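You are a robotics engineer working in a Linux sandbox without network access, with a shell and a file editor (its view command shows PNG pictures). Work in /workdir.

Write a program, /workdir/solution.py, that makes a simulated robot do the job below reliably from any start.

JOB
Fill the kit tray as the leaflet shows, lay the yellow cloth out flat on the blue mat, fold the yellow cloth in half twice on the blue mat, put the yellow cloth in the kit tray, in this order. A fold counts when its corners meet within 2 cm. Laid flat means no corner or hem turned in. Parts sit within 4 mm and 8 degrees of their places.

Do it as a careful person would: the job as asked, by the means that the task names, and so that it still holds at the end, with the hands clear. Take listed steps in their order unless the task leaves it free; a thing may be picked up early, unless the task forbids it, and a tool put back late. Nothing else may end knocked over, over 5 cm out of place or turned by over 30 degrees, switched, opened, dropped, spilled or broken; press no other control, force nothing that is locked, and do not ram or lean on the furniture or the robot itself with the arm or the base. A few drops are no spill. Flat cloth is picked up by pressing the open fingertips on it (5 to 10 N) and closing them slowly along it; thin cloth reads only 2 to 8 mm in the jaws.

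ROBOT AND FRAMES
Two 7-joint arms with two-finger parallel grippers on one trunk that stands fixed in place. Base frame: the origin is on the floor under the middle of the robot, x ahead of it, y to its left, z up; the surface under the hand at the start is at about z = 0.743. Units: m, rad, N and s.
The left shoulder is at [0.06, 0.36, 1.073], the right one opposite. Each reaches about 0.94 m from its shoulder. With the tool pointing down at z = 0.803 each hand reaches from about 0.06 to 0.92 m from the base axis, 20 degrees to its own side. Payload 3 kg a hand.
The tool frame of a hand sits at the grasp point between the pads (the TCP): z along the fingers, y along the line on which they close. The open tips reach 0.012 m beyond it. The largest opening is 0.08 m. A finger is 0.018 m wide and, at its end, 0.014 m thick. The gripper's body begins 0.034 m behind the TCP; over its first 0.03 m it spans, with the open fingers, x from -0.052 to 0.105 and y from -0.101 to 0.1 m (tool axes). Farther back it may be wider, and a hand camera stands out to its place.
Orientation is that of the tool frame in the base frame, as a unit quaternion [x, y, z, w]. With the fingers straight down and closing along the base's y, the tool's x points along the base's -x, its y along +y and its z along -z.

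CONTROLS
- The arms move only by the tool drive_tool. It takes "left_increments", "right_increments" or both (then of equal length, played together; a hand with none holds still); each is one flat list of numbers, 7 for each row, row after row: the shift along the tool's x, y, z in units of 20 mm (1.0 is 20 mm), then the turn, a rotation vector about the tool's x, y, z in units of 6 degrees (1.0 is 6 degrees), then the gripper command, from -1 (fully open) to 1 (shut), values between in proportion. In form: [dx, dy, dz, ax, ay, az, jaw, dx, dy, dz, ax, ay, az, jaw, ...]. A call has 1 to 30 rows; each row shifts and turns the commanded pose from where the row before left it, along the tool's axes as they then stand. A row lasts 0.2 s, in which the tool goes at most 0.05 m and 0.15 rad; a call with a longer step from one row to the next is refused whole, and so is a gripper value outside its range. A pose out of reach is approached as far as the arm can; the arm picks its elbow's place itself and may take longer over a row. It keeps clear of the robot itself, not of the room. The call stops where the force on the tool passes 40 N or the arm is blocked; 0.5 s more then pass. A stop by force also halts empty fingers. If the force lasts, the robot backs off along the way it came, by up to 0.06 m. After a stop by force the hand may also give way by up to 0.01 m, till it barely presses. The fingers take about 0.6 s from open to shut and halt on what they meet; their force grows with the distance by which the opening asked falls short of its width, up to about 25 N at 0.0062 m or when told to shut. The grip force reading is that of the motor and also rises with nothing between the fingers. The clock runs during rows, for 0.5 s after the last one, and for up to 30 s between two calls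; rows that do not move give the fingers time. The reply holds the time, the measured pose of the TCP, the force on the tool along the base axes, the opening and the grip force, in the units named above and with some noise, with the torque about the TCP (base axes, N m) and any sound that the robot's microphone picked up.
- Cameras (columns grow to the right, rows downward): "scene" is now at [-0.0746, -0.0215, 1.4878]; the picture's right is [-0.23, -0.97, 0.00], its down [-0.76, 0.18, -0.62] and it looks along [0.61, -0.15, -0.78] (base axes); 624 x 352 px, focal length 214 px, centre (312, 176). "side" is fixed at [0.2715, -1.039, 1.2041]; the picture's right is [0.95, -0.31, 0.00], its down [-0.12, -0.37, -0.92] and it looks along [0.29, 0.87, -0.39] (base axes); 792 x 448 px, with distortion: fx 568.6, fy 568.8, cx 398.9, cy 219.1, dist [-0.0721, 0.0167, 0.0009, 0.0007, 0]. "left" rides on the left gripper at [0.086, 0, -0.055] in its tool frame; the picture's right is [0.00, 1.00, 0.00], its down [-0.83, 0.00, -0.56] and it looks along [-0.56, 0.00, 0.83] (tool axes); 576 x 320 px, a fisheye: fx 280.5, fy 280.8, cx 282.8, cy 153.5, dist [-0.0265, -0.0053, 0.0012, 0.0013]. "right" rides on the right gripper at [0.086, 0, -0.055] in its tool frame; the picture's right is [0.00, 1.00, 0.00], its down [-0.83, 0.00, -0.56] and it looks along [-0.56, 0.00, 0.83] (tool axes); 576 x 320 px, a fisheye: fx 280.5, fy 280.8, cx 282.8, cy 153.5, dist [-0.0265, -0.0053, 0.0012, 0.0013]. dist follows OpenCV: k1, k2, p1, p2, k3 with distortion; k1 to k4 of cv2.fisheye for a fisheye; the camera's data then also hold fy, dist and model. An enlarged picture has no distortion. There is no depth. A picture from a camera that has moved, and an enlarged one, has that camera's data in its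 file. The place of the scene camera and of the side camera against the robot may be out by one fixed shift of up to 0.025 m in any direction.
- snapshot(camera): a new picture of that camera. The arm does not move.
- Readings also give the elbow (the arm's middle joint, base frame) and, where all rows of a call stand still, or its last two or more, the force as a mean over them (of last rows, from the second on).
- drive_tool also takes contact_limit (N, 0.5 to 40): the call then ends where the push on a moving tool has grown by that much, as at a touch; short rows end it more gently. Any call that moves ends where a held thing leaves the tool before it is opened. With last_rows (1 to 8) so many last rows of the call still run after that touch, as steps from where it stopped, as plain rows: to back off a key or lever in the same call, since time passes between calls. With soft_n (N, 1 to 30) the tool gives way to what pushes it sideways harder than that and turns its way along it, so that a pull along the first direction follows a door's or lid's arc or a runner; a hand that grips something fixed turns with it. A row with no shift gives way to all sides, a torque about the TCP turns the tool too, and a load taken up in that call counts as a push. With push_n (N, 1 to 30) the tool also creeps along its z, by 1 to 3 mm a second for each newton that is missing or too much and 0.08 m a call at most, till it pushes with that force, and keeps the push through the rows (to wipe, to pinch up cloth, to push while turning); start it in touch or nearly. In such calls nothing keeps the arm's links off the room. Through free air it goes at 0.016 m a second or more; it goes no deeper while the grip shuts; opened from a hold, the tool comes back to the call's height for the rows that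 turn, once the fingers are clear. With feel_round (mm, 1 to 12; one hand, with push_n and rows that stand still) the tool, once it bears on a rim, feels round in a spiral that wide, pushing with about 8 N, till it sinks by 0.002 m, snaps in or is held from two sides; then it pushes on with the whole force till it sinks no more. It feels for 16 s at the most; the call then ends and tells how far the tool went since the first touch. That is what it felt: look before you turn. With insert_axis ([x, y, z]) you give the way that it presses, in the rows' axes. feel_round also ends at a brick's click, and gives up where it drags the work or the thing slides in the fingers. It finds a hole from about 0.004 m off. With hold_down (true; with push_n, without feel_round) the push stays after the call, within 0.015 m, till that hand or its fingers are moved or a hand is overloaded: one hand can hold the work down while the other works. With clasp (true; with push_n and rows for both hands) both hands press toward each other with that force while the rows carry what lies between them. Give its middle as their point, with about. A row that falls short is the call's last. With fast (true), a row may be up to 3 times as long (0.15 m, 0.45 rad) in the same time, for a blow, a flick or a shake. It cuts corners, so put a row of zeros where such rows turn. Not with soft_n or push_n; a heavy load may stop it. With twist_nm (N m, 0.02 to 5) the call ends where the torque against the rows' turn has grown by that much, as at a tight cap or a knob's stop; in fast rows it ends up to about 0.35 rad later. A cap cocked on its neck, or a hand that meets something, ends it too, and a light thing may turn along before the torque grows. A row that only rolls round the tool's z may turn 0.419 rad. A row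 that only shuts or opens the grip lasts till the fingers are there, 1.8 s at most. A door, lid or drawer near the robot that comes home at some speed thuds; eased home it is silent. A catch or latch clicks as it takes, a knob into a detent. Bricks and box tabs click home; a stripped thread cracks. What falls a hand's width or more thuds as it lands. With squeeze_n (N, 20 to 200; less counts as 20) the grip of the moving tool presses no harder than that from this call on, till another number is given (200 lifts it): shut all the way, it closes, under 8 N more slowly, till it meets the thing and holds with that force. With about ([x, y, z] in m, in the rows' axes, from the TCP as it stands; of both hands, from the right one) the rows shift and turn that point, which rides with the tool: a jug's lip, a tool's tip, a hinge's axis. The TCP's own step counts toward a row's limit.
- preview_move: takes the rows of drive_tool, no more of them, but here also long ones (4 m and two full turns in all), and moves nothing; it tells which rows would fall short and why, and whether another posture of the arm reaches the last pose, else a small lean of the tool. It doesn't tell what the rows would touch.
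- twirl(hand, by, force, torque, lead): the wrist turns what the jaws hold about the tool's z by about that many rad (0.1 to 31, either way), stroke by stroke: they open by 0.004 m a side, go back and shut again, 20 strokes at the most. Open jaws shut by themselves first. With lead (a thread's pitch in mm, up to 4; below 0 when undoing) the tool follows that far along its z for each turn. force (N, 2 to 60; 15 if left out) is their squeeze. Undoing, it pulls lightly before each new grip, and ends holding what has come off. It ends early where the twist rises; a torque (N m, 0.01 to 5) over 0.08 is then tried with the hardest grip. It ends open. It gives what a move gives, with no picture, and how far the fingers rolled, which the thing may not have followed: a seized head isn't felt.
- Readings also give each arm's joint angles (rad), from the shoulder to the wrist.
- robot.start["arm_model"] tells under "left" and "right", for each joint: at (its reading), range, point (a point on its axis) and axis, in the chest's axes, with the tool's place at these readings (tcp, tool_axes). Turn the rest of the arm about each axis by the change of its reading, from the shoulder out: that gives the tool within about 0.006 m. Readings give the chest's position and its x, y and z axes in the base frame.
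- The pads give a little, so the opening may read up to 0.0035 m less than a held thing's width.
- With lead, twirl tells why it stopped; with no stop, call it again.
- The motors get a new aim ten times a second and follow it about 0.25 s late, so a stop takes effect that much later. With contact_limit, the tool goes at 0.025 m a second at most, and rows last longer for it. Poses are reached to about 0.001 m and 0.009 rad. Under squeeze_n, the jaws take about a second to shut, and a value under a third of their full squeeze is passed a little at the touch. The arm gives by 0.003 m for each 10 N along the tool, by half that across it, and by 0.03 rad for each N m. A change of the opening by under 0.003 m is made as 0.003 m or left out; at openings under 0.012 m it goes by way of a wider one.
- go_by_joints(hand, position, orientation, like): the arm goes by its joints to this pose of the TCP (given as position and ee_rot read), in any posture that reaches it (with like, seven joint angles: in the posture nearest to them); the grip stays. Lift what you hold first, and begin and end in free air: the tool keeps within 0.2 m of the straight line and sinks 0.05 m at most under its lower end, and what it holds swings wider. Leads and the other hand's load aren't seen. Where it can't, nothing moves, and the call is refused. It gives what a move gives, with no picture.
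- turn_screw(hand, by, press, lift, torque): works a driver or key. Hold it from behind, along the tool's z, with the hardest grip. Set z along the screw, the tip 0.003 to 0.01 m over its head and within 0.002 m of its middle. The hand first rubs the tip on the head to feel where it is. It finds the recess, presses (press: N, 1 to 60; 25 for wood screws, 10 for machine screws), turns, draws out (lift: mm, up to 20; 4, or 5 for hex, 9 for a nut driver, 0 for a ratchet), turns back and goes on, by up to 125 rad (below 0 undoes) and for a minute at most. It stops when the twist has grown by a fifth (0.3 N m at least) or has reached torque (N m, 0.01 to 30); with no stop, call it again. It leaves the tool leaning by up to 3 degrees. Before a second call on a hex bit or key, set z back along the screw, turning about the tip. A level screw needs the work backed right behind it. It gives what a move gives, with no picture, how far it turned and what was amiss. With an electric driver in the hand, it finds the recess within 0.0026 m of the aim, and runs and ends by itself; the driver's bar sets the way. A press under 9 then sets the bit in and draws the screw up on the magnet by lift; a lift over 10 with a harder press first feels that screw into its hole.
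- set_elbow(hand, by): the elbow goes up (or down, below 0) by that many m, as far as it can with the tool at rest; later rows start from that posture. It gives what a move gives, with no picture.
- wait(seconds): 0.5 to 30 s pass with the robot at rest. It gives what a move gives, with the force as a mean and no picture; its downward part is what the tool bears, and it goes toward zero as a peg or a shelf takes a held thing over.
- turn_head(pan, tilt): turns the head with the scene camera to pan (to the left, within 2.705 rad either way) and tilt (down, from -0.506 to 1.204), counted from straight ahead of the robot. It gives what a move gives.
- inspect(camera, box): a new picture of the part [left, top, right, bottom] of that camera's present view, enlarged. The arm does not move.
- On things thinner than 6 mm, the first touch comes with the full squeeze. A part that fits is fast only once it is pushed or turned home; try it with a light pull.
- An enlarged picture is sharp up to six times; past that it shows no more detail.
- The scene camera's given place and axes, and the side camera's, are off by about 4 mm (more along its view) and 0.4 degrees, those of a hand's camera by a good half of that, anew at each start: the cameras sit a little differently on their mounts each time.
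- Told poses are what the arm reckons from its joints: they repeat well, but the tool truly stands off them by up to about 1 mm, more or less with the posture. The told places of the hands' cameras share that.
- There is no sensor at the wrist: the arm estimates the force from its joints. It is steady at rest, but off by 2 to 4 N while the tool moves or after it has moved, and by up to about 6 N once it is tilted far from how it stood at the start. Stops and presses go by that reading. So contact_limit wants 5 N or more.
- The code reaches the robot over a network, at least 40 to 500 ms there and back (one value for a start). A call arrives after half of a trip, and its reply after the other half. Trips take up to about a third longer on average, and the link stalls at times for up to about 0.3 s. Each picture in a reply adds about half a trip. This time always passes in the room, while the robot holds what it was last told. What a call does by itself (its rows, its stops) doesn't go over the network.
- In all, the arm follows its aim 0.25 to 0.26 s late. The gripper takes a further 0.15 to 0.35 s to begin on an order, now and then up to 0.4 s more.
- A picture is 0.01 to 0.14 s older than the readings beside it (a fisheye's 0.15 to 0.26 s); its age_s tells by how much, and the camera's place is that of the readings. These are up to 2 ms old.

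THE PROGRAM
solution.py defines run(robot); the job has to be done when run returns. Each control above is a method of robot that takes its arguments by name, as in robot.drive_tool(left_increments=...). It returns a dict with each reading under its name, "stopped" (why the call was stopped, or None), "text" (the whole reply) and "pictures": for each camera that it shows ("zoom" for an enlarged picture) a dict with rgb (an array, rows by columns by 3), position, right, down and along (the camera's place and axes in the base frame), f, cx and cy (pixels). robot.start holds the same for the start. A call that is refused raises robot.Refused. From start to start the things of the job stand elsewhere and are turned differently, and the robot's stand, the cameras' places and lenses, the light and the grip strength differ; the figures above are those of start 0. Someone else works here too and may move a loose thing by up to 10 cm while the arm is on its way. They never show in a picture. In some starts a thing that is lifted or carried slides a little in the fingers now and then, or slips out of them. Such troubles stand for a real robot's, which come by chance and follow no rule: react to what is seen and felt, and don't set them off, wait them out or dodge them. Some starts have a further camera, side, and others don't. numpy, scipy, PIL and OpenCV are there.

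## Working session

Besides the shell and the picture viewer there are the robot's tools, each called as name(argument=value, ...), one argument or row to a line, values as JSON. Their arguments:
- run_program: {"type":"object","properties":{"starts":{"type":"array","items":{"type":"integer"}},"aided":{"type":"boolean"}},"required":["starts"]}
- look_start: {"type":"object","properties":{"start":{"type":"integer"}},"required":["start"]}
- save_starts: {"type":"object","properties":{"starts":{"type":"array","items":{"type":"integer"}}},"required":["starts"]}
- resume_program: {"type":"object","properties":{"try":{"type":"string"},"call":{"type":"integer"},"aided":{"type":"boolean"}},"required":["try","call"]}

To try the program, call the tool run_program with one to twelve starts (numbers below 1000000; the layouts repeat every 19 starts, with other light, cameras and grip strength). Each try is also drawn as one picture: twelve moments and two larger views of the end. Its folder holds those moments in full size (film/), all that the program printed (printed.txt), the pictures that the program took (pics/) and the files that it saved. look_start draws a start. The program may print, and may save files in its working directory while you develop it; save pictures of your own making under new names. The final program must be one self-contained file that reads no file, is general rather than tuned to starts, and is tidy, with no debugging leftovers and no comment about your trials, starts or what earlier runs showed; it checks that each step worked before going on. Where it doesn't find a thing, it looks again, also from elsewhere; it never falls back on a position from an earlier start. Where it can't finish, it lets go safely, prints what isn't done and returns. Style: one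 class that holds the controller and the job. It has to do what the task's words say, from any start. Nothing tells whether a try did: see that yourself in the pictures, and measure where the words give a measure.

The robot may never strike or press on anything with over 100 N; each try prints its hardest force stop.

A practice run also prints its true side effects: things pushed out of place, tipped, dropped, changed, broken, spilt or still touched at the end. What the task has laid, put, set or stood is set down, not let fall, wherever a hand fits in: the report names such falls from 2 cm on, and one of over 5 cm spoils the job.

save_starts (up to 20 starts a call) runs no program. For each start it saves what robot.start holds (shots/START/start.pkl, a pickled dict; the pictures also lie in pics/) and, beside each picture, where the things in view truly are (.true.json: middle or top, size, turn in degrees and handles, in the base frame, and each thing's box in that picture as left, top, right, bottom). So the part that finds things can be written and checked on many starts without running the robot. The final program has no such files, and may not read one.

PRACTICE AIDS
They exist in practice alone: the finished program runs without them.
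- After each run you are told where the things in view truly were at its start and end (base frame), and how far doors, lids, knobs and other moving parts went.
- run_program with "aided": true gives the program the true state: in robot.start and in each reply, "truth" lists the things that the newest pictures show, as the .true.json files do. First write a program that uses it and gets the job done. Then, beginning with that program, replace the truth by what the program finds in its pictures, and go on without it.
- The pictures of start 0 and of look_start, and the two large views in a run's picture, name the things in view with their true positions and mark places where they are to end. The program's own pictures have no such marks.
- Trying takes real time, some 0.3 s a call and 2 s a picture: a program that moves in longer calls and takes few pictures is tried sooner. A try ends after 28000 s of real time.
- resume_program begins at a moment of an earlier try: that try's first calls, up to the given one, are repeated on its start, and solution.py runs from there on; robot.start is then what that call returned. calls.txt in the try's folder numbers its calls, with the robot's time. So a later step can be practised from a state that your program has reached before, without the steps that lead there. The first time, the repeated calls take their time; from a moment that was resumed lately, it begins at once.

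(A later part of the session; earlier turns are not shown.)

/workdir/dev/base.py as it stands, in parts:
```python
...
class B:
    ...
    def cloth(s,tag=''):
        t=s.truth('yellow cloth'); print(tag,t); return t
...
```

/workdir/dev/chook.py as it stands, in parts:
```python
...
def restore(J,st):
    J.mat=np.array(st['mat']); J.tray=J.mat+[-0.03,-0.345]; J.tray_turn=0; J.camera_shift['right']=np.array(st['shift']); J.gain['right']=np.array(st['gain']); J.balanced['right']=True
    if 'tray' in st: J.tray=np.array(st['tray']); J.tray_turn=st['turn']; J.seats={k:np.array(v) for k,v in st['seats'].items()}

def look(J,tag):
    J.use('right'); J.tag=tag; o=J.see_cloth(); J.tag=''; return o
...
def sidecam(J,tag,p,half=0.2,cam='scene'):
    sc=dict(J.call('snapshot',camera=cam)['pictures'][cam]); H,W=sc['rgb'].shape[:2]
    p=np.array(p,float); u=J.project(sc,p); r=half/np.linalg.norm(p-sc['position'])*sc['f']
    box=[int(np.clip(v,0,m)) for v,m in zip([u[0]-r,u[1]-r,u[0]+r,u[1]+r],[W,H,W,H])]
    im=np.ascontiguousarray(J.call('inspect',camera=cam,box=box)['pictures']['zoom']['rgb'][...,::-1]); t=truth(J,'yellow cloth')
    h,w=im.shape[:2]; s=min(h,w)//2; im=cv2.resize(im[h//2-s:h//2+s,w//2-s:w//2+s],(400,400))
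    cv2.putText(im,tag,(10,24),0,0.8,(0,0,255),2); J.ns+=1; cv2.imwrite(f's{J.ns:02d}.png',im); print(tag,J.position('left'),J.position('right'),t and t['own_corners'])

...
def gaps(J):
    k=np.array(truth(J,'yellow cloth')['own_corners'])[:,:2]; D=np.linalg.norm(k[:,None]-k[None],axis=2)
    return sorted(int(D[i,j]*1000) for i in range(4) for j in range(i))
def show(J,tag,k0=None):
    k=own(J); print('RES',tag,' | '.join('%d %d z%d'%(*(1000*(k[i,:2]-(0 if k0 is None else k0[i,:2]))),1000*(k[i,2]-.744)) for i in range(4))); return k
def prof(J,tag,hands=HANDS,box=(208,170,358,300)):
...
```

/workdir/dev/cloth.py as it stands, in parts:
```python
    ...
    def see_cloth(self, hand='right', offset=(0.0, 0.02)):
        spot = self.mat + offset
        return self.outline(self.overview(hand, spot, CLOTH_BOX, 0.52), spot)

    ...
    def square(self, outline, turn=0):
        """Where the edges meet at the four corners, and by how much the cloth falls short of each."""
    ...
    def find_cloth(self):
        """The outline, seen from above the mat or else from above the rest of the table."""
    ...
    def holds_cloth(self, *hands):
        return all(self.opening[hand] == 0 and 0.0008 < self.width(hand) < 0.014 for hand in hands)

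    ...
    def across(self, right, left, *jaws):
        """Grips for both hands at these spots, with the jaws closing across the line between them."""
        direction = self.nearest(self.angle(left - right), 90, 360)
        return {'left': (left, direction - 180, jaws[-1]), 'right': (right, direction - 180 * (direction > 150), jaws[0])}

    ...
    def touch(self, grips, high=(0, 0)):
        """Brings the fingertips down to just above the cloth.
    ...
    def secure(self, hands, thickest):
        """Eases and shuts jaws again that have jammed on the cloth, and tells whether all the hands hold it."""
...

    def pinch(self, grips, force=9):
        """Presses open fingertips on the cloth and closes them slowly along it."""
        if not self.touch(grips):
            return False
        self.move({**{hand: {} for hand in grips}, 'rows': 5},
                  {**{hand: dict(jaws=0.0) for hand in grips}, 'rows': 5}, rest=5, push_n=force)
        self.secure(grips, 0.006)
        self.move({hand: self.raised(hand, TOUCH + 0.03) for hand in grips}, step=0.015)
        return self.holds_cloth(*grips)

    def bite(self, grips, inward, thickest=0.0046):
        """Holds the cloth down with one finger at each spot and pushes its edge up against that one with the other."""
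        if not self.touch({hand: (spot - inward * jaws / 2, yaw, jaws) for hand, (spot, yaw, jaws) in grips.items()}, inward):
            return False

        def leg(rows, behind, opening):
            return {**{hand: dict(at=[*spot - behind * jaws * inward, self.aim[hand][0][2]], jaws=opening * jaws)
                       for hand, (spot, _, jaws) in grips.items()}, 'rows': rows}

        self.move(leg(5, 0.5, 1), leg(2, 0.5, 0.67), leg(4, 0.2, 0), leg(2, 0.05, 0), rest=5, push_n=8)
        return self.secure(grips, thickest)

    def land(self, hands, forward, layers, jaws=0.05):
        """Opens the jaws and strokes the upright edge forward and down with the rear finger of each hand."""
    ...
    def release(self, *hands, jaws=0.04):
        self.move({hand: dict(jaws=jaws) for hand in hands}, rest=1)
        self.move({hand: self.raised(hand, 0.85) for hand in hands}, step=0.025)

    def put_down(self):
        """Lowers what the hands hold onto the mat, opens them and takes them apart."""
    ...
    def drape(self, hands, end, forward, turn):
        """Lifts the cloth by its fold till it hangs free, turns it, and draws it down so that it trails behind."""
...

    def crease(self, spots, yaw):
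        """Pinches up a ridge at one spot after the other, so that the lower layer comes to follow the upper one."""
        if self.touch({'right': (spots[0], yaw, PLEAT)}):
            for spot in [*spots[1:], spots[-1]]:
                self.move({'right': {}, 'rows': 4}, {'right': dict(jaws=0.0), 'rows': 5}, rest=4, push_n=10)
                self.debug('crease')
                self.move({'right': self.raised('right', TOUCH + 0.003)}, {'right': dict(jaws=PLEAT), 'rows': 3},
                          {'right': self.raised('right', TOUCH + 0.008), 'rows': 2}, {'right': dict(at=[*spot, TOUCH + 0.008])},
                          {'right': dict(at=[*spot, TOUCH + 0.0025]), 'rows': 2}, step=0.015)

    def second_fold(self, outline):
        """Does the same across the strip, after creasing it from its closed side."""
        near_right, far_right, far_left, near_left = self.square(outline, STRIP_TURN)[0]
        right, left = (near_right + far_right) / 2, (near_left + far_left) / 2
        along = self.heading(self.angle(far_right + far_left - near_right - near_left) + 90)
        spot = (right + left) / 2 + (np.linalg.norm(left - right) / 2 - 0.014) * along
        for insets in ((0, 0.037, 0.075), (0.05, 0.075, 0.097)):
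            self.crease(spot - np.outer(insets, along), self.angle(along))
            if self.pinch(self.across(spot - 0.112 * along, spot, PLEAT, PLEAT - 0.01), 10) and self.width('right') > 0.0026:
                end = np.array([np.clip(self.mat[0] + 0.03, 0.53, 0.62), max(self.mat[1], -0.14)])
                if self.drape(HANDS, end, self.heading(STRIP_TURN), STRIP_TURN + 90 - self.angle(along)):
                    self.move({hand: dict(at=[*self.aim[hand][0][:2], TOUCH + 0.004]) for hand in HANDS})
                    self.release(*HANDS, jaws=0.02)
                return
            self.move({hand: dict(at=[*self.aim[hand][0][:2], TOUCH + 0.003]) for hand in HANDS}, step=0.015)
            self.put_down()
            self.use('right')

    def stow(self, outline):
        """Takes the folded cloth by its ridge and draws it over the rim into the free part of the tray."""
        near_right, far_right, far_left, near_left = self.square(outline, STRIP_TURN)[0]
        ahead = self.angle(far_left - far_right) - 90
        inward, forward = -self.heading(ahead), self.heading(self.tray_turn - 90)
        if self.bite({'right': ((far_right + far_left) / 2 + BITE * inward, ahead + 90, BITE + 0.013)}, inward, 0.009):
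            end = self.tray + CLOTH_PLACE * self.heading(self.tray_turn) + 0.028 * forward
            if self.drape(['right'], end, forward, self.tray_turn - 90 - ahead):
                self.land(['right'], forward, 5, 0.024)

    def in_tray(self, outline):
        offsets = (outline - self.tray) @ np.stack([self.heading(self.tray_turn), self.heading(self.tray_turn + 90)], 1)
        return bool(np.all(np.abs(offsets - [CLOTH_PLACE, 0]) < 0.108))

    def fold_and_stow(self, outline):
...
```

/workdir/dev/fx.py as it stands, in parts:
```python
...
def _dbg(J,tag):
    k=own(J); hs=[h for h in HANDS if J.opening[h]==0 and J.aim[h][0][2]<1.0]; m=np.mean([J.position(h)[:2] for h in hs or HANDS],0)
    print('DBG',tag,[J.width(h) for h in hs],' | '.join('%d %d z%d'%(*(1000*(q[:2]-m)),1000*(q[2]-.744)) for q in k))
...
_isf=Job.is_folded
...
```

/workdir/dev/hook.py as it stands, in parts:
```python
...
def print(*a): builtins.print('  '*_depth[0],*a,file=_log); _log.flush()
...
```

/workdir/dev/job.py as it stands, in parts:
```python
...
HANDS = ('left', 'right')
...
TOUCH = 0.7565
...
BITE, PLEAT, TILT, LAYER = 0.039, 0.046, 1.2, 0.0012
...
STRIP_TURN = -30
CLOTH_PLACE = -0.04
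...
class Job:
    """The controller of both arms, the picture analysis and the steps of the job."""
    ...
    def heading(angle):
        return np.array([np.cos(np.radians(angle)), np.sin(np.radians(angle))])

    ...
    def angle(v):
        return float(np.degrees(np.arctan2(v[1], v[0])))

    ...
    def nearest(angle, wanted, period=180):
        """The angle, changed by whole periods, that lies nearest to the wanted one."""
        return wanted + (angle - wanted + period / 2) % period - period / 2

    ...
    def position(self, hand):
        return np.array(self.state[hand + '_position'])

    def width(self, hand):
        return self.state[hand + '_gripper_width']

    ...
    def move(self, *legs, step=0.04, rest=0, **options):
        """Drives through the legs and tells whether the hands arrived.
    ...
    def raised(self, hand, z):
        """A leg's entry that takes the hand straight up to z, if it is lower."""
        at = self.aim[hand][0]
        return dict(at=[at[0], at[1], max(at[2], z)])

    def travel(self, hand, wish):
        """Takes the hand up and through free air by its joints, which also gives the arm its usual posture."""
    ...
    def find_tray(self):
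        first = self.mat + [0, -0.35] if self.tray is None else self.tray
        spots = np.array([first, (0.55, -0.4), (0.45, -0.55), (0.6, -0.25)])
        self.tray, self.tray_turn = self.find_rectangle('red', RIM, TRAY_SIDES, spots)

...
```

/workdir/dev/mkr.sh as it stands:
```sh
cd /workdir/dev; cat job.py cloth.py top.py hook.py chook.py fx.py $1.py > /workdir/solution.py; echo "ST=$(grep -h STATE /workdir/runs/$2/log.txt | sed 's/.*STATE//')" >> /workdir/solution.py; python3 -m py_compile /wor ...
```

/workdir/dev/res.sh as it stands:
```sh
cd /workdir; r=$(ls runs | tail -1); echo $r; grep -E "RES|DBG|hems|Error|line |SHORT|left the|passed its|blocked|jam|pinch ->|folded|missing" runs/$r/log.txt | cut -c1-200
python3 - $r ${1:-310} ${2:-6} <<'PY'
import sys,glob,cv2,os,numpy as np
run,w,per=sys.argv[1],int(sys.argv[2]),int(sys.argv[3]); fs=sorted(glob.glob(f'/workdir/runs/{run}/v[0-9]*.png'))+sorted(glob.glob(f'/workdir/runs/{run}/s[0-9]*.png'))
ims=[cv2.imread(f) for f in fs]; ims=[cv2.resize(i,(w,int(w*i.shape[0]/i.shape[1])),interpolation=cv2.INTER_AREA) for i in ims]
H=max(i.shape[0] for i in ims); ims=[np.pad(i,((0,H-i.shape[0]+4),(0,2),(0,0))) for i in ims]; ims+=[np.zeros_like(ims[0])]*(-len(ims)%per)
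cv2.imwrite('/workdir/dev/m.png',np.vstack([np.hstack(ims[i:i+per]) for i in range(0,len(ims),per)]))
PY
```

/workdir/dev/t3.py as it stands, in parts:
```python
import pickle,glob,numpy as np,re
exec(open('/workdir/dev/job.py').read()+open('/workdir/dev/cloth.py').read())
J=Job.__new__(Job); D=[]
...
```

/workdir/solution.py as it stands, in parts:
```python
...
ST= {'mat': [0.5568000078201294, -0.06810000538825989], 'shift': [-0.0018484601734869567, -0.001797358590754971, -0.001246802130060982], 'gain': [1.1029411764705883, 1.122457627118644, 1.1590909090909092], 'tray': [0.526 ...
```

View /workdir/dev/m.png

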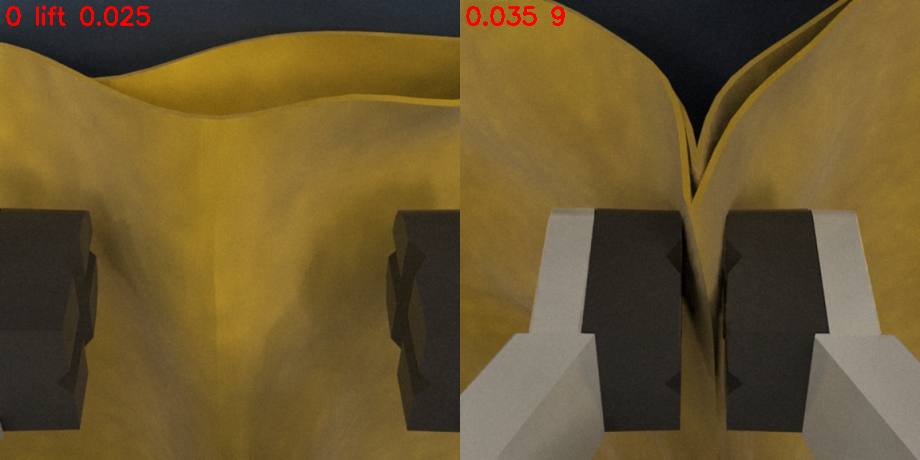

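```bash
cd /workdir; cp dev/cloth.py dev/cloth_old5.py; python3 - <<'E'
s=open('dev/cloth.py').read()
a=s.index("    def pinch(self, grips, force=9):"); b=s.index("    def bite(self")
s=s[:a]+'''    def gather(self, hands, force=9):
        """Presses the open fingertips on the cloth and closes them slowly along it."""
        self.move({**{hand: {} for hand in hands}, 'rows': 5},
                  {**{hand: dict(jaws=0.0) for hand in hands}, 'rows': 5}, rest=5, push_n=force)

    def pinch(self, grips, force=9, thickest=0.006):
        """Pinches up a ridge of cloth with each hand and lifts it a little."""
        if not self.touch(grips):
            return False
        self.gather(grips, force)
        self.secure(grips, thickest)
        self.move({hand: self.raised(hand, TOUCH + 0.03) for hand in grips}, step=0.015)
        return self.holds_cloth(*grips)

'''+s[b:]
a=s.index("    def crease(self"); b=s.index("    def in_tray(self")
s=s[:a]+'''    def second_fold(self, outline):
        """Does the same across the strip. The closed side is lifted first, so that the lower layer rises too."""
        near_right, far_right, far_left, near_left = self.square(outline, STRIP_TURN)[0]
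        right, left = (near_right + far_right) / 2, (near_left + far_left) / 2
        along = self.heading(self.angle(far_right + far_left - near_right - near_left) + 90)
        left = (right + left) / 2 + (np.linalg.norm(left - right) / 2 - 0.016) * along
        right = left - 0.112 * along
        if not self.touch(self.across(right, left, 0.035, 0.042)):
            return
        self.move({'right': self.raised('right', TOUCH + 0.014)})
        self.gather(['left'], 10)
        self.move({'left': self.raised('left', TOUCH + 0.025)}, step=0.015)
        self.move({'right': dict(at=[*right, TOUCH + 0.0025])}, step=0.004)
        self.gather(['right'])
        end = np.array([np.clip(self.mat[0] + 0.03, 0.53, 0.62), max(self.mat[1], -0.14)])
        if self.secure(HANDS, 0.006) and self.drape(HANDS, end, self.heading(STRIP_TURN), STRIP_TURN + 90 - self.angle(along)):
            self.move({hand: dict(at=[*self.aim[hand][0][:2], TOUCH + 0.004]) for hand in HANDS})
            self.release(*HANDS, jaws=0.02)

    def stow(self, outline):
        """Pinches the folded cloth across its spine and draws it over the rim into the free part of the tray."""
        near_right, far_right, far_left, near_left = self.square(outline, STRIP_TURN)[0]
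        ahead, forward = self.angle(far_left - far_right) - 90, self.heading(self.tray_turn - 90)
        spot = (far_right + far_left) / 2 - 0.014 * self.heading(ahead)
        if self.pinch({'right': (spot, ahead, 0.044)}, 10, 0.009):
            end = self.tray + CLOTH_PLACE * self.heading(self.tray_turn) + 0.065 * forward
            if self.drape(['right'], end, forward, self.tray_turn - 90 - ahead):
                self.move({'right': dict(at=[*end, TOUCH + 0.005])})
                self.move({'right': {}, 'rows': 4}, {'right': dict(jaws=0.06), 'rows': 7}, rest=3, push_n=5)
                self.move({'right': self.raised('right', 0.9)}, step=0.03)

'''+s[b:]
open('dev/cloth.py','w').write(s)
E
cat > dev/d4.py <<'E'
def dbg(J,tag):
    _dbg(J,tag)
    if J.pics: sidecam(J,tag,J.position('right')-[0,0,0.04],0.16)
Job.debug=dbg; Job.pics=False
def dev(J):
    restore(J,ST); o=look(J,'a'); J.second_fold(o); J.put_down(); o=J.find_cloth(); _isf(J,o,2); print('RES f2',gaps(J),'c',J.ncall)
    J.pics=True; J.find_tray(); J.stow(o); J.put_down(); o=J.see_cloth(offset=J.tray-J.mat+[CLOTH_PLACE,0]); _isf(J,o,3); print('RES f3',gaps(J),J.in_tray(o)); show(J,'end')
E
sh dev/mkr.sh d4 048_start32
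```

```text
(no output)
```

resume_program(
  try="077_start32",
  call=239,
  aided=true,
)

```text
start 32: the program ran to its end; ended at 592 s after 46 calls; force stops 0; side effects: none; picture: runs/093_start32/film.png
truly, at the start (base frame, m): green service fuse middle [0.515, 0.286, 0.765], turned -145.0 degrees; red service fuse middle [0.492, 0.34, 0.765], turned 35.0 degrees; blue service fuse middle [0.385, 0.276, 0.765], turned 121.0 degrees; yellow service fuse middle [0.453, 0.168, 0.765], turned 53.0 degrees; purple tape roll middle [0.441, 0.429, 0.749], turned -129.0 degrees; yellow cloth middle [0.649, 0.293, 0.757], its own corners [[0.666, 0.39, 0.741], [0.646, 0.3, 0.741], [0.603, 0.157, 0.741], [0.578, 0.321, 0.742]], 26% lying open; blue mat top [0.56, -0.07, 0.743], turned -90.0 degrees; kit tray top [0.49, -0.415, 0.744], turned -90.0 degrees; service kit leaflet middle [0.933, -0.275, 0.873], turned -84.0 degrees; kit tray middle [0.53, -0.415, 0.76], turned -90.0 degrees
truly, at the end (base frame, m): green service fuse middle [0.639, -0.328, 0.769], turned -118.0 degrees; red service fuse middle [0.639, -0.361, 0.769], turned 64.0 degrees; blue service fuse middle [0.64, -0.396, 0.769], turned 129.0 degrees; yellow service fuse middle [0.639, -0.429, 0.769], turned 70.0 degrees; purple tape roll middle [0.639, -0.486, 0.771], turned -102.0 degrees; yellow cloth middle [0.495, -0.397, 0.754], its own corners [[0.391, -0.407, 0.745], [0.533, -0.308, 0.792], [0.52, -0.309, 0.795], [0.449, -0.351, 0.748]], 26% lying open; blue mat top [0.56, -0.07, 0.743], turned -90.0 degrees; kit tray top [0.49, -0.415, 0.744], turned -90.0 degrees; kit tray middle [0.53, -0.415, 0.76], turned -90.0 degrees
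```

```bash
cd /workdir; sh dev/res.sh 400 4; grep "~" runs/$(ls runs|tail -1)/log.txt | cut -c1-160
```

```text
093_start32
 DBG up [0.0031, 0.0048] -47 -54 z27 | -46 -52 z26 | -46 -54 z27 | -39 -59 z31
 DBG down [0.0031, 0.005] -154 2 z4 | -152 2 z3 | -150 1 z2 | -145 -5 z0
 folded 2 0.1495 0.1503 0.979 [3. 2. 5. 3.] [148. 149. 151. 148.]
 RES f2 [2, 2, 4, 8, 11, 12] c 24
 pinch -> True [0.0019]
 DBG up [0.0019] -31 18 z58 | 42 109 z5 | 40 102 z2 | -39 13 z13
 DBG down [0.0019] -63 95 z1 | 43 171 z49 | 30 171 z52 | -41 130 z5
 folded 3 0.1512 0.2214 0.678 [ 30.  71.  23. 105.] [170. 303.  86. 301.]
 RES f3 [13, 80, 82, 94, 162, 173] False
 RES end 391 -407 z1 | 533 -308 z48 | 520 -309 z51 | 449 -351 z4
 ~ 7 {'push_n': 10}  l[0.5872, -0.0246, 0.7565] F[-0.1, 1.2, 10.3] w0.0031
 ~ 10 {'push_n': 9}  r[0.5279, -0.1191, 0.7571] F[-1.5, -0.7, 9.6] w0.0048
 ~ 29 {'push_n': 10}  r[0.5871, -0.0729, 0.7587] F[0.2, -1.7, 9.5] w0.0089
 ~ 40 {'push_n': 5}  r[0.4907, -0.481, 0.7577] F[-1.0, 0.8, 4.7] w0.0595
```

View /workdir/dev/m.png

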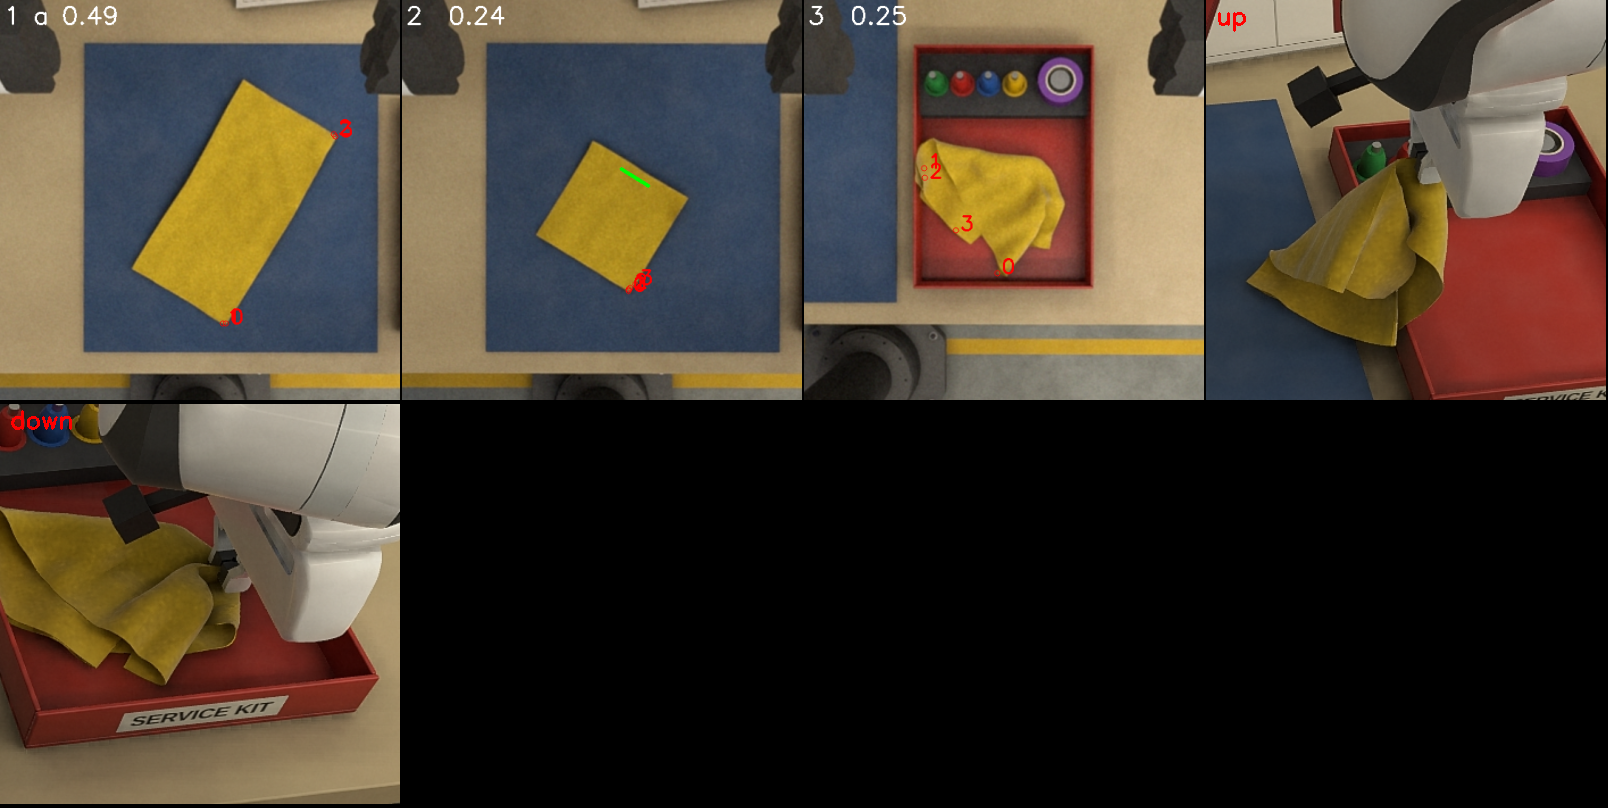

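```bash
cd /workdir; cat > dev/d4.py <<'E'
def rp(J,tag): prof(J,f"{tag} {J.width('right')}",['right'],(208,150,358,300))
def carry(J,spot,ahead,yaw,fwd=0.065,h=0.05):
    forward=J.heading(J.tray_turn-90); end=J.tray+CLOTH_PLACE*J.heading(J.tray_turn)+fwd*forward; y1=yaw+J.tray_turn-90-ahead
    R=lambda p,z,**k:{'right':dict(at=[*p,TOUCH+z],**k)}
    J.move(R(spot,0.17),R(end-0.29*forward,0.17,yaw=y1),step=0.03) if 0 else None
    # curve from the spot to the rim
    p1=spot+0.05*J.heading(ahead); p3=end-0.18*forward; p2=p3-0.06*forward
    legs=[]
    for t in np.linspace(0,1,7)[1:]:
        p=(1-t)**3*spot+3*t*(1-t)**2*p1+3*t*t*(1-t)*p2+t**3*p3; legs.append(R(p,0.03+(h-0.03)*min(2*t,1),yaw=yaw+t*(y1-yaw)))
    J.move(*legs,step=0.02); _dbg(J,'rim'); sidecam(J,'rim',J.position('right')-[0,-0.04,0.04],0.16)
    J.move(R(end-0.04*forward,h),R(end,0.012),step=0.02); _dbg(J,'in'); sidecam(J,'in',J.position('right')-[0,-0.04,0.0],0.16)
    J.move(R(end,0.005))
def finish(J):
    J.move({'right':J.raised('right',0.9)},step=0.03); o=J.see_cloth(offset=J.tray-J.mat+[CLOTH_PLACE,0]); _isf(J,o,3); print('RES f3',gaps(J),J.in_tray(o)); show(J,'end')
def begin(J):
    restore(J,ST); o=look(J,'a'); nr,fr,fl,nl=J.square(o,STRIP_TURN)[0]; return fr,fl,J.angle(fl-fr)-90
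def perp(J,inset,span,force,at=0.5):
    fr,fl,ahead=begin(J); spot=fr+at*(fl-fr)-inset*J.heading(ahead); yaw=ahead+180
    J.travel('right',dict(at=[*spot,0.9],yaw=yaw,pitch=0,jaws=span)); J.aim['right']=(J.aim['right'][0],(J.nearest(J.aim['right'][1][0],yaw,360),*J.aim['right'][1][1:]),J.aim['right'][2])
    J.touch({'right':(spot,yaw,span)}); rp(J,'touch'); J.gather(['right'],force); rp(J,'shut')
    for z in (0.006,0.03): J.move({'right':J.raised('right',TOUCH+z)},step=0.004); rp(J,f'z{z}'); _dbg(J,f'z{z}')
    carry(J,spot,ahead,yaw)
    J.move({'right': {}, 'rows': 4}, {'right': dict(jaws=span+0.012), 'rows': 7}, rest=3, push_n=5); finish(J)
E
cp dev/d4.py dev/st.py; echo "def dev(J): perp(J,0.004,0.044,8)" >> dev/d4.py; sh dev/mkr.sh d4 048_start32; tail -25 runs/093_start32/calls.txt | cut -c1-100 | head -8
```

```text
261 550.4 s go_by_joints
262 551.2 s drive_tool
263 551.4 s inspect
264 554.4 s go_by_joints
265 556.0 s drive_tool
266 556.2 s snapshot
267 560.5 s drive_tool
268 570.2 s drive_tool
```

resume_program(
  try="093_start32",
  call=261,
  aided=true,
)

```text
start 32: the program ran to its end; ended at 594 s after 32 calls; force stops 0; side effects: none; picture: runs/094_start32/film.png
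truly, at the start (base frame, m): green service fuse middle [0.515, 0.286, 0.765], turned -145.0 degrees; red service fuse middle [0.492, 0.34, 0.765], turned 35.0 degrees; blue service fuse middle [0.385, 0.276, 0.765], turned 121.0 degrees; yellow service fuse middle [0.453, 0.168, 0.765], turned 53.0 degrees; purple tape roll middle [0.441, 0.429, 0.749], turned -129.0 degrees; yellow cloth middle [0.649, 0.293, 0.757], its own corners [[0.666, 0.39, 0.741], [0.646, 0.3, 0.741], [0.603, 0.157, 0.741], [0.578, 0.321, 0.742]], 26% lying open; blue mat top [0.56, -0.07, 0.743], turned -90.0 degrees; kit tray top [0.49, -0.415, 0.744], turned -90.0 degrees; service kit leaflet middle [0.933, -0.275, 0.873], turned -84.0 degrees; kit tray middle [0.53, -0.415, 0.76], turned -90.0 degrees
truly, at the end (base frame, m): green service fuse middle [0.639, -0.328, 0.769], turned -118.0 degrees; red service fuse middle [0.639, -0.361, 0.769], turned 64.0 degrees; blue service fuse middle [0.64, -0.396, 0.769], turned 129.0 degrees; yellow service fuse middle [0.639, -0.429, 0.769], turned 70.0 degrees; purple tape roll middle [0.639, -0.486, 0.771], turned -102.0 degrees; yellow cloth middle [0.504, -0.407, 0.748], its own corners [[0.435, -0.36, 0.749], [0.45, -0.319, 0.752], [0.446, -0.321, 0.749], [0.44, -0.337, 0.745]], 27% lying open; blue mat top [0.56, -0.07, 0.743], turned -90.0 degrees; kit tray top [0.49, -0.415, 0.744], turned -90.0 degrees; kit tray middle [0.53, -0.415, 0.76], turned -90.0 degrees
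```

```bash
cd /workdir; sh dev/res.sh 400 4; grep "~" runs/$(ls runs|tail -1)/log.txt | cut -c1-160
```

```text
094_start32
 DBG z0.006 [0.0055] -145 2 z5 | -156 11 z5 | -155 9 z4 | -149 3 z0
 DBG z0.03 [0.0019] -137 2 z6 | -156 16 z6 | -155 14 z4 | -150 7 z0
 DBG rim [0.0019] -31 120 z6 | -20 148 z6 | -22 147 z4 | -28 139 z0
 DBG in [0.0019] -60 121 z4 | -43 164 z7 | -47 163 z5 | -54 147 z1
 folded 3 0.1509 0.1658 0.903 [18. -5.  6.  4.] [148. 136. 150. 175.]
 RES f3 [4, 17, 20, 23, 40, 43] True
 RES end 435 -360 z5 | 450 -319 z8 | 446 -321 z5 | 440 -337 z1
 ~ 9 {'push_n': 8}  r[0.5948, -0.0771, 0.7583] F[-0.2, 0.0, 8.1] w0.0072
 ~ 26 {'push_n': 5}  r[0.4871, -0.4778, 0.758] F[-0.7, 0.1, 6.3] w0.0552
```

View /workdir/dev/m.png

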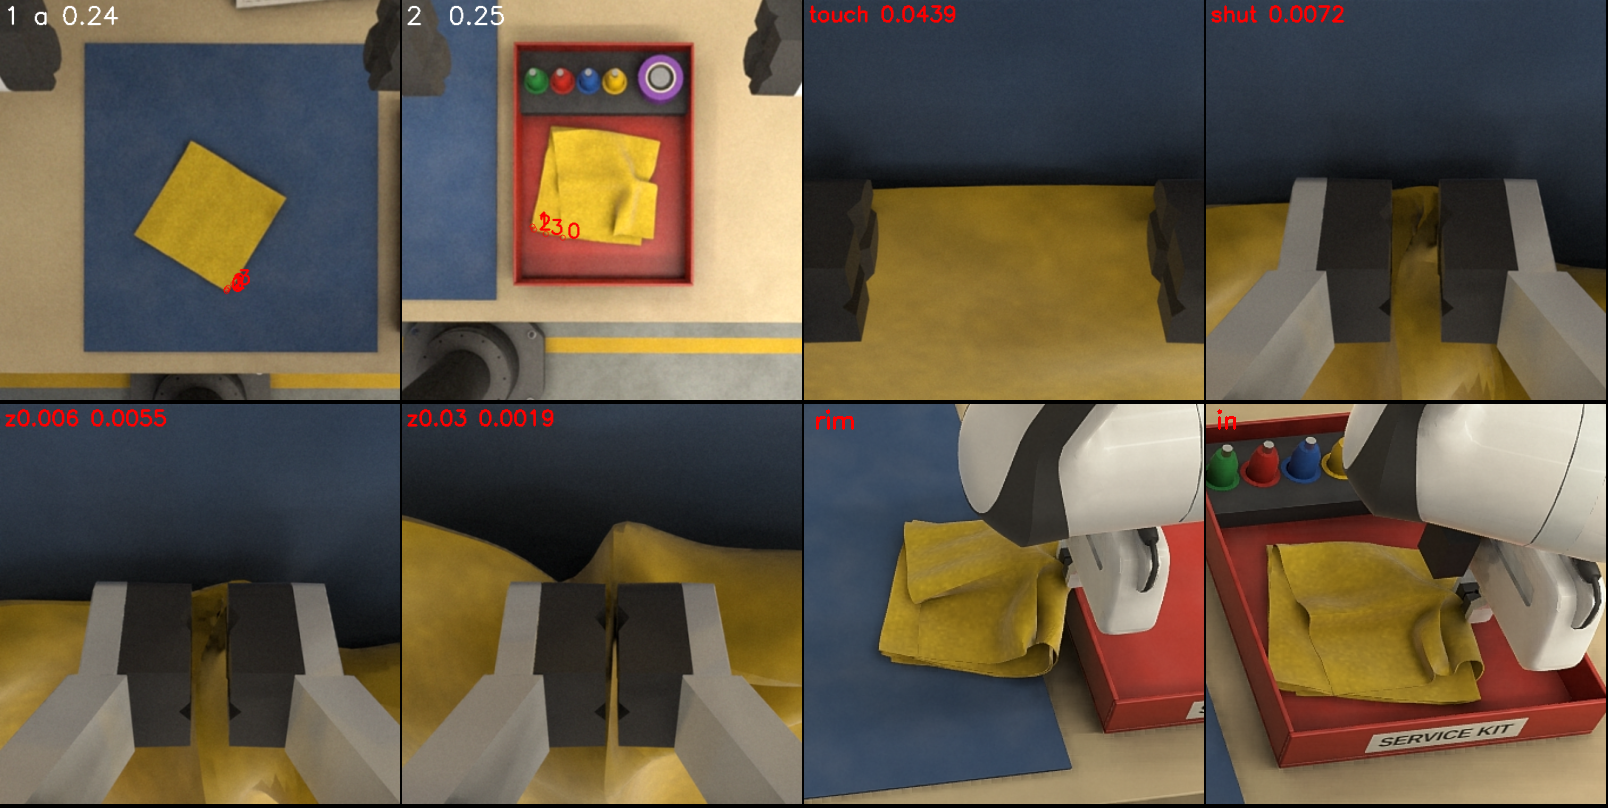

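```bash
cd /workdir; cat >> dev/st.py <<'E'
def deep(J,depth,jaws,force,tilt,at=0.5):
    fr,fl,ahead=begin(J); inward=-J.heading(ahead); spot=fr+at*(fl-fr)+depth*inward; yaw=ahead+90
    J.touch({'right':(spot-inward*jaws/2,yaw,jaws)},inward*tilt/TILT); rp(J,'touch')
    leg=lambda rows,behind,opening:{'right':dict(at=[*spot-behind*jaws*inward,J.aim['right'][0][2]],jaws=opening*jaws),'rows':rows}
    J.move(leg(5,0.5,1),leg(2,0.5,0.8),leg(3,0.35,0.5),leg(2,0.25,0.5),rest=2,push_n=force); rp(J,'half'); _dbg(J,'half')
    J.move(leg(2,0.25,0.3),leg(3,0.1,0),leg(2,0.05,0),rest=5,push_n=force); rp(J,'shut'); _dbg(J,'shut')
    for z in (0.008,0.03): J.move({'right':dict(J.raised('right',TOUCH+z),roll=0)},step=0.004); rp(J,f'z{z}'); _dbg(J,f'z{z}')
    carry(J,J.aim['right'][0][:2],ahead,yaw,0.075-depth+0.004,0.055)
    J.land(['right'],J.heading(J.tray_turn-90),4,0.06); finish(J)
E
cp dev/st.py dev/d4.py; echo "def dev(J): deep(J,0.075,0.08,14,-2)" >> dev/d4.py; sh dev/mkr.sh d4 048_start32
```

```text
(no output)
```

resume_program(
  try="093_start32",
  call=261,
  aided=true,
)

```text
start 32: the program ran to its end; ended at 596 s after 36 calls; force stops 0; side effects: none; picture: runs/095_start32/film.png
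truly, at the start (base frame, m): green service fuse middle [0.515, 0.286, 0.765], turned -145.0 degrees; red service fuse middle [0.492, 0.34, 0.765], turned 35.0 degrees; blue service fuse middle [0.385, 0.276, 0.765], turned 121.0 degrees; yellow service fuse middle [0.453, 0.168, 0.765], turned 53.0 degrees; purple tape roll middle [0.441, 0.429, 0.749], turned -129.0 degrees; yellow cloth middle [0.649, 0.293, 0.757], its own corners [[0.666, 0.39, 0.741], [0.646, 0.3, 0.741], [0.603, 0.157, 0.741], [0.578, 0.321, 0.742]], 26% lying open; blue mat top [0.56, -0.07, 0.743], turned -90.0 degrees; kit tray top [0.49, -0.415, 0.744], turned -90.0 degrees; service kit leaflet middle [0.933, -0.275, 0.873], turned -84.0 degrees; kit tray middle [0.53, -0.415, 0.76], turned -90.0 degrees
truly, at the end (base frame, m): green service fuse middle [0.637, -0.33, 0.769], turned -117.0 degrees; red service fuse middle [0.637, -0.363, 0.769], turned 65.0 degrees; blue service fuse middle [0.638, -0.398, 0.769], turned 130.0 degrees; yellow service fuse middle [0.639, -0.431, 0.769], turned 71.0 degrees; purple tape roll middle [0.639, -0.489, 0.771], turned -101.0 degrees; yellow cloth middle [0.479, -0.411, 0.748], its own corners [[0.411, -0.343, 0.749], [0.411, -0.342, 0.748], [0.408, -0.343, 0.748], [0.412, -0.34, 0.745]], 24% lying open; blue mat top [0.56, -0.07, 0.743], turned -90.0 degrees; kit tray top [0.489, -0.42, 0.744], turned -89.0 degrees; kit tray middle [0.529, -0.419, 0.76], turned -89.0 degrees
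```

```bash
cd /workdir; sh dev/res.sh 330 5; grep "~" runs/$(ls runs|tail -1)/log.txt | cut -c1-160
```

```text
095_start32
 DBG half [] -82 -259 z4 | -80 -259 z3 | -78 -261 z2 | -72 -267 z0
 DBG shut [0.0122] -108 -18 z3 | -106 -18 z3 | -104 -20 z2 | -99 -28 z0
 DBG z0.008 [0.0046] -115 -13 z4 | -114 -13 z3 | -113 -15 z2 | -107 -22 z0
 DBG z0.03 [0.0046] -109 -17 z4 | -108 -17 z3 | -107 -19 z2 | -101 -26 z0
 DBG rim [0.0043] -74 66 z2 | -74 65 z1 | -75 62 z1 | -76 54 z0
 DBG in [0.0043] -74 87 z5 | -74 86 z4 | -77 85 z4 | -73 88 z1
 folded 3 0.148 0.151 0.942 [1. 4. 1. 3.] [148. 140. 148. 145.]
 RES f3 [1, 2, 3, 3, 3, 5] True
 RES end 411 -343 z5 | 411 -342 z4 | 408 -343 z4 | 412 -340 z1
 ~ 7 {'push_n': 14}  r[0.5549, -0.0512, 0.758] F[3.6, -3.0, 15.3] w0.0389
 ~ 10 {'push_n': 14}  r[0.5383, -0.041, 0.7577] F[3.6, -2.1, 14.3] w0.0122
 ~ 29 {'push_n': 5}  r[0.487, -0.4788, 0.7639] F[-0.8, 2.0, 4.4] w0.06
```

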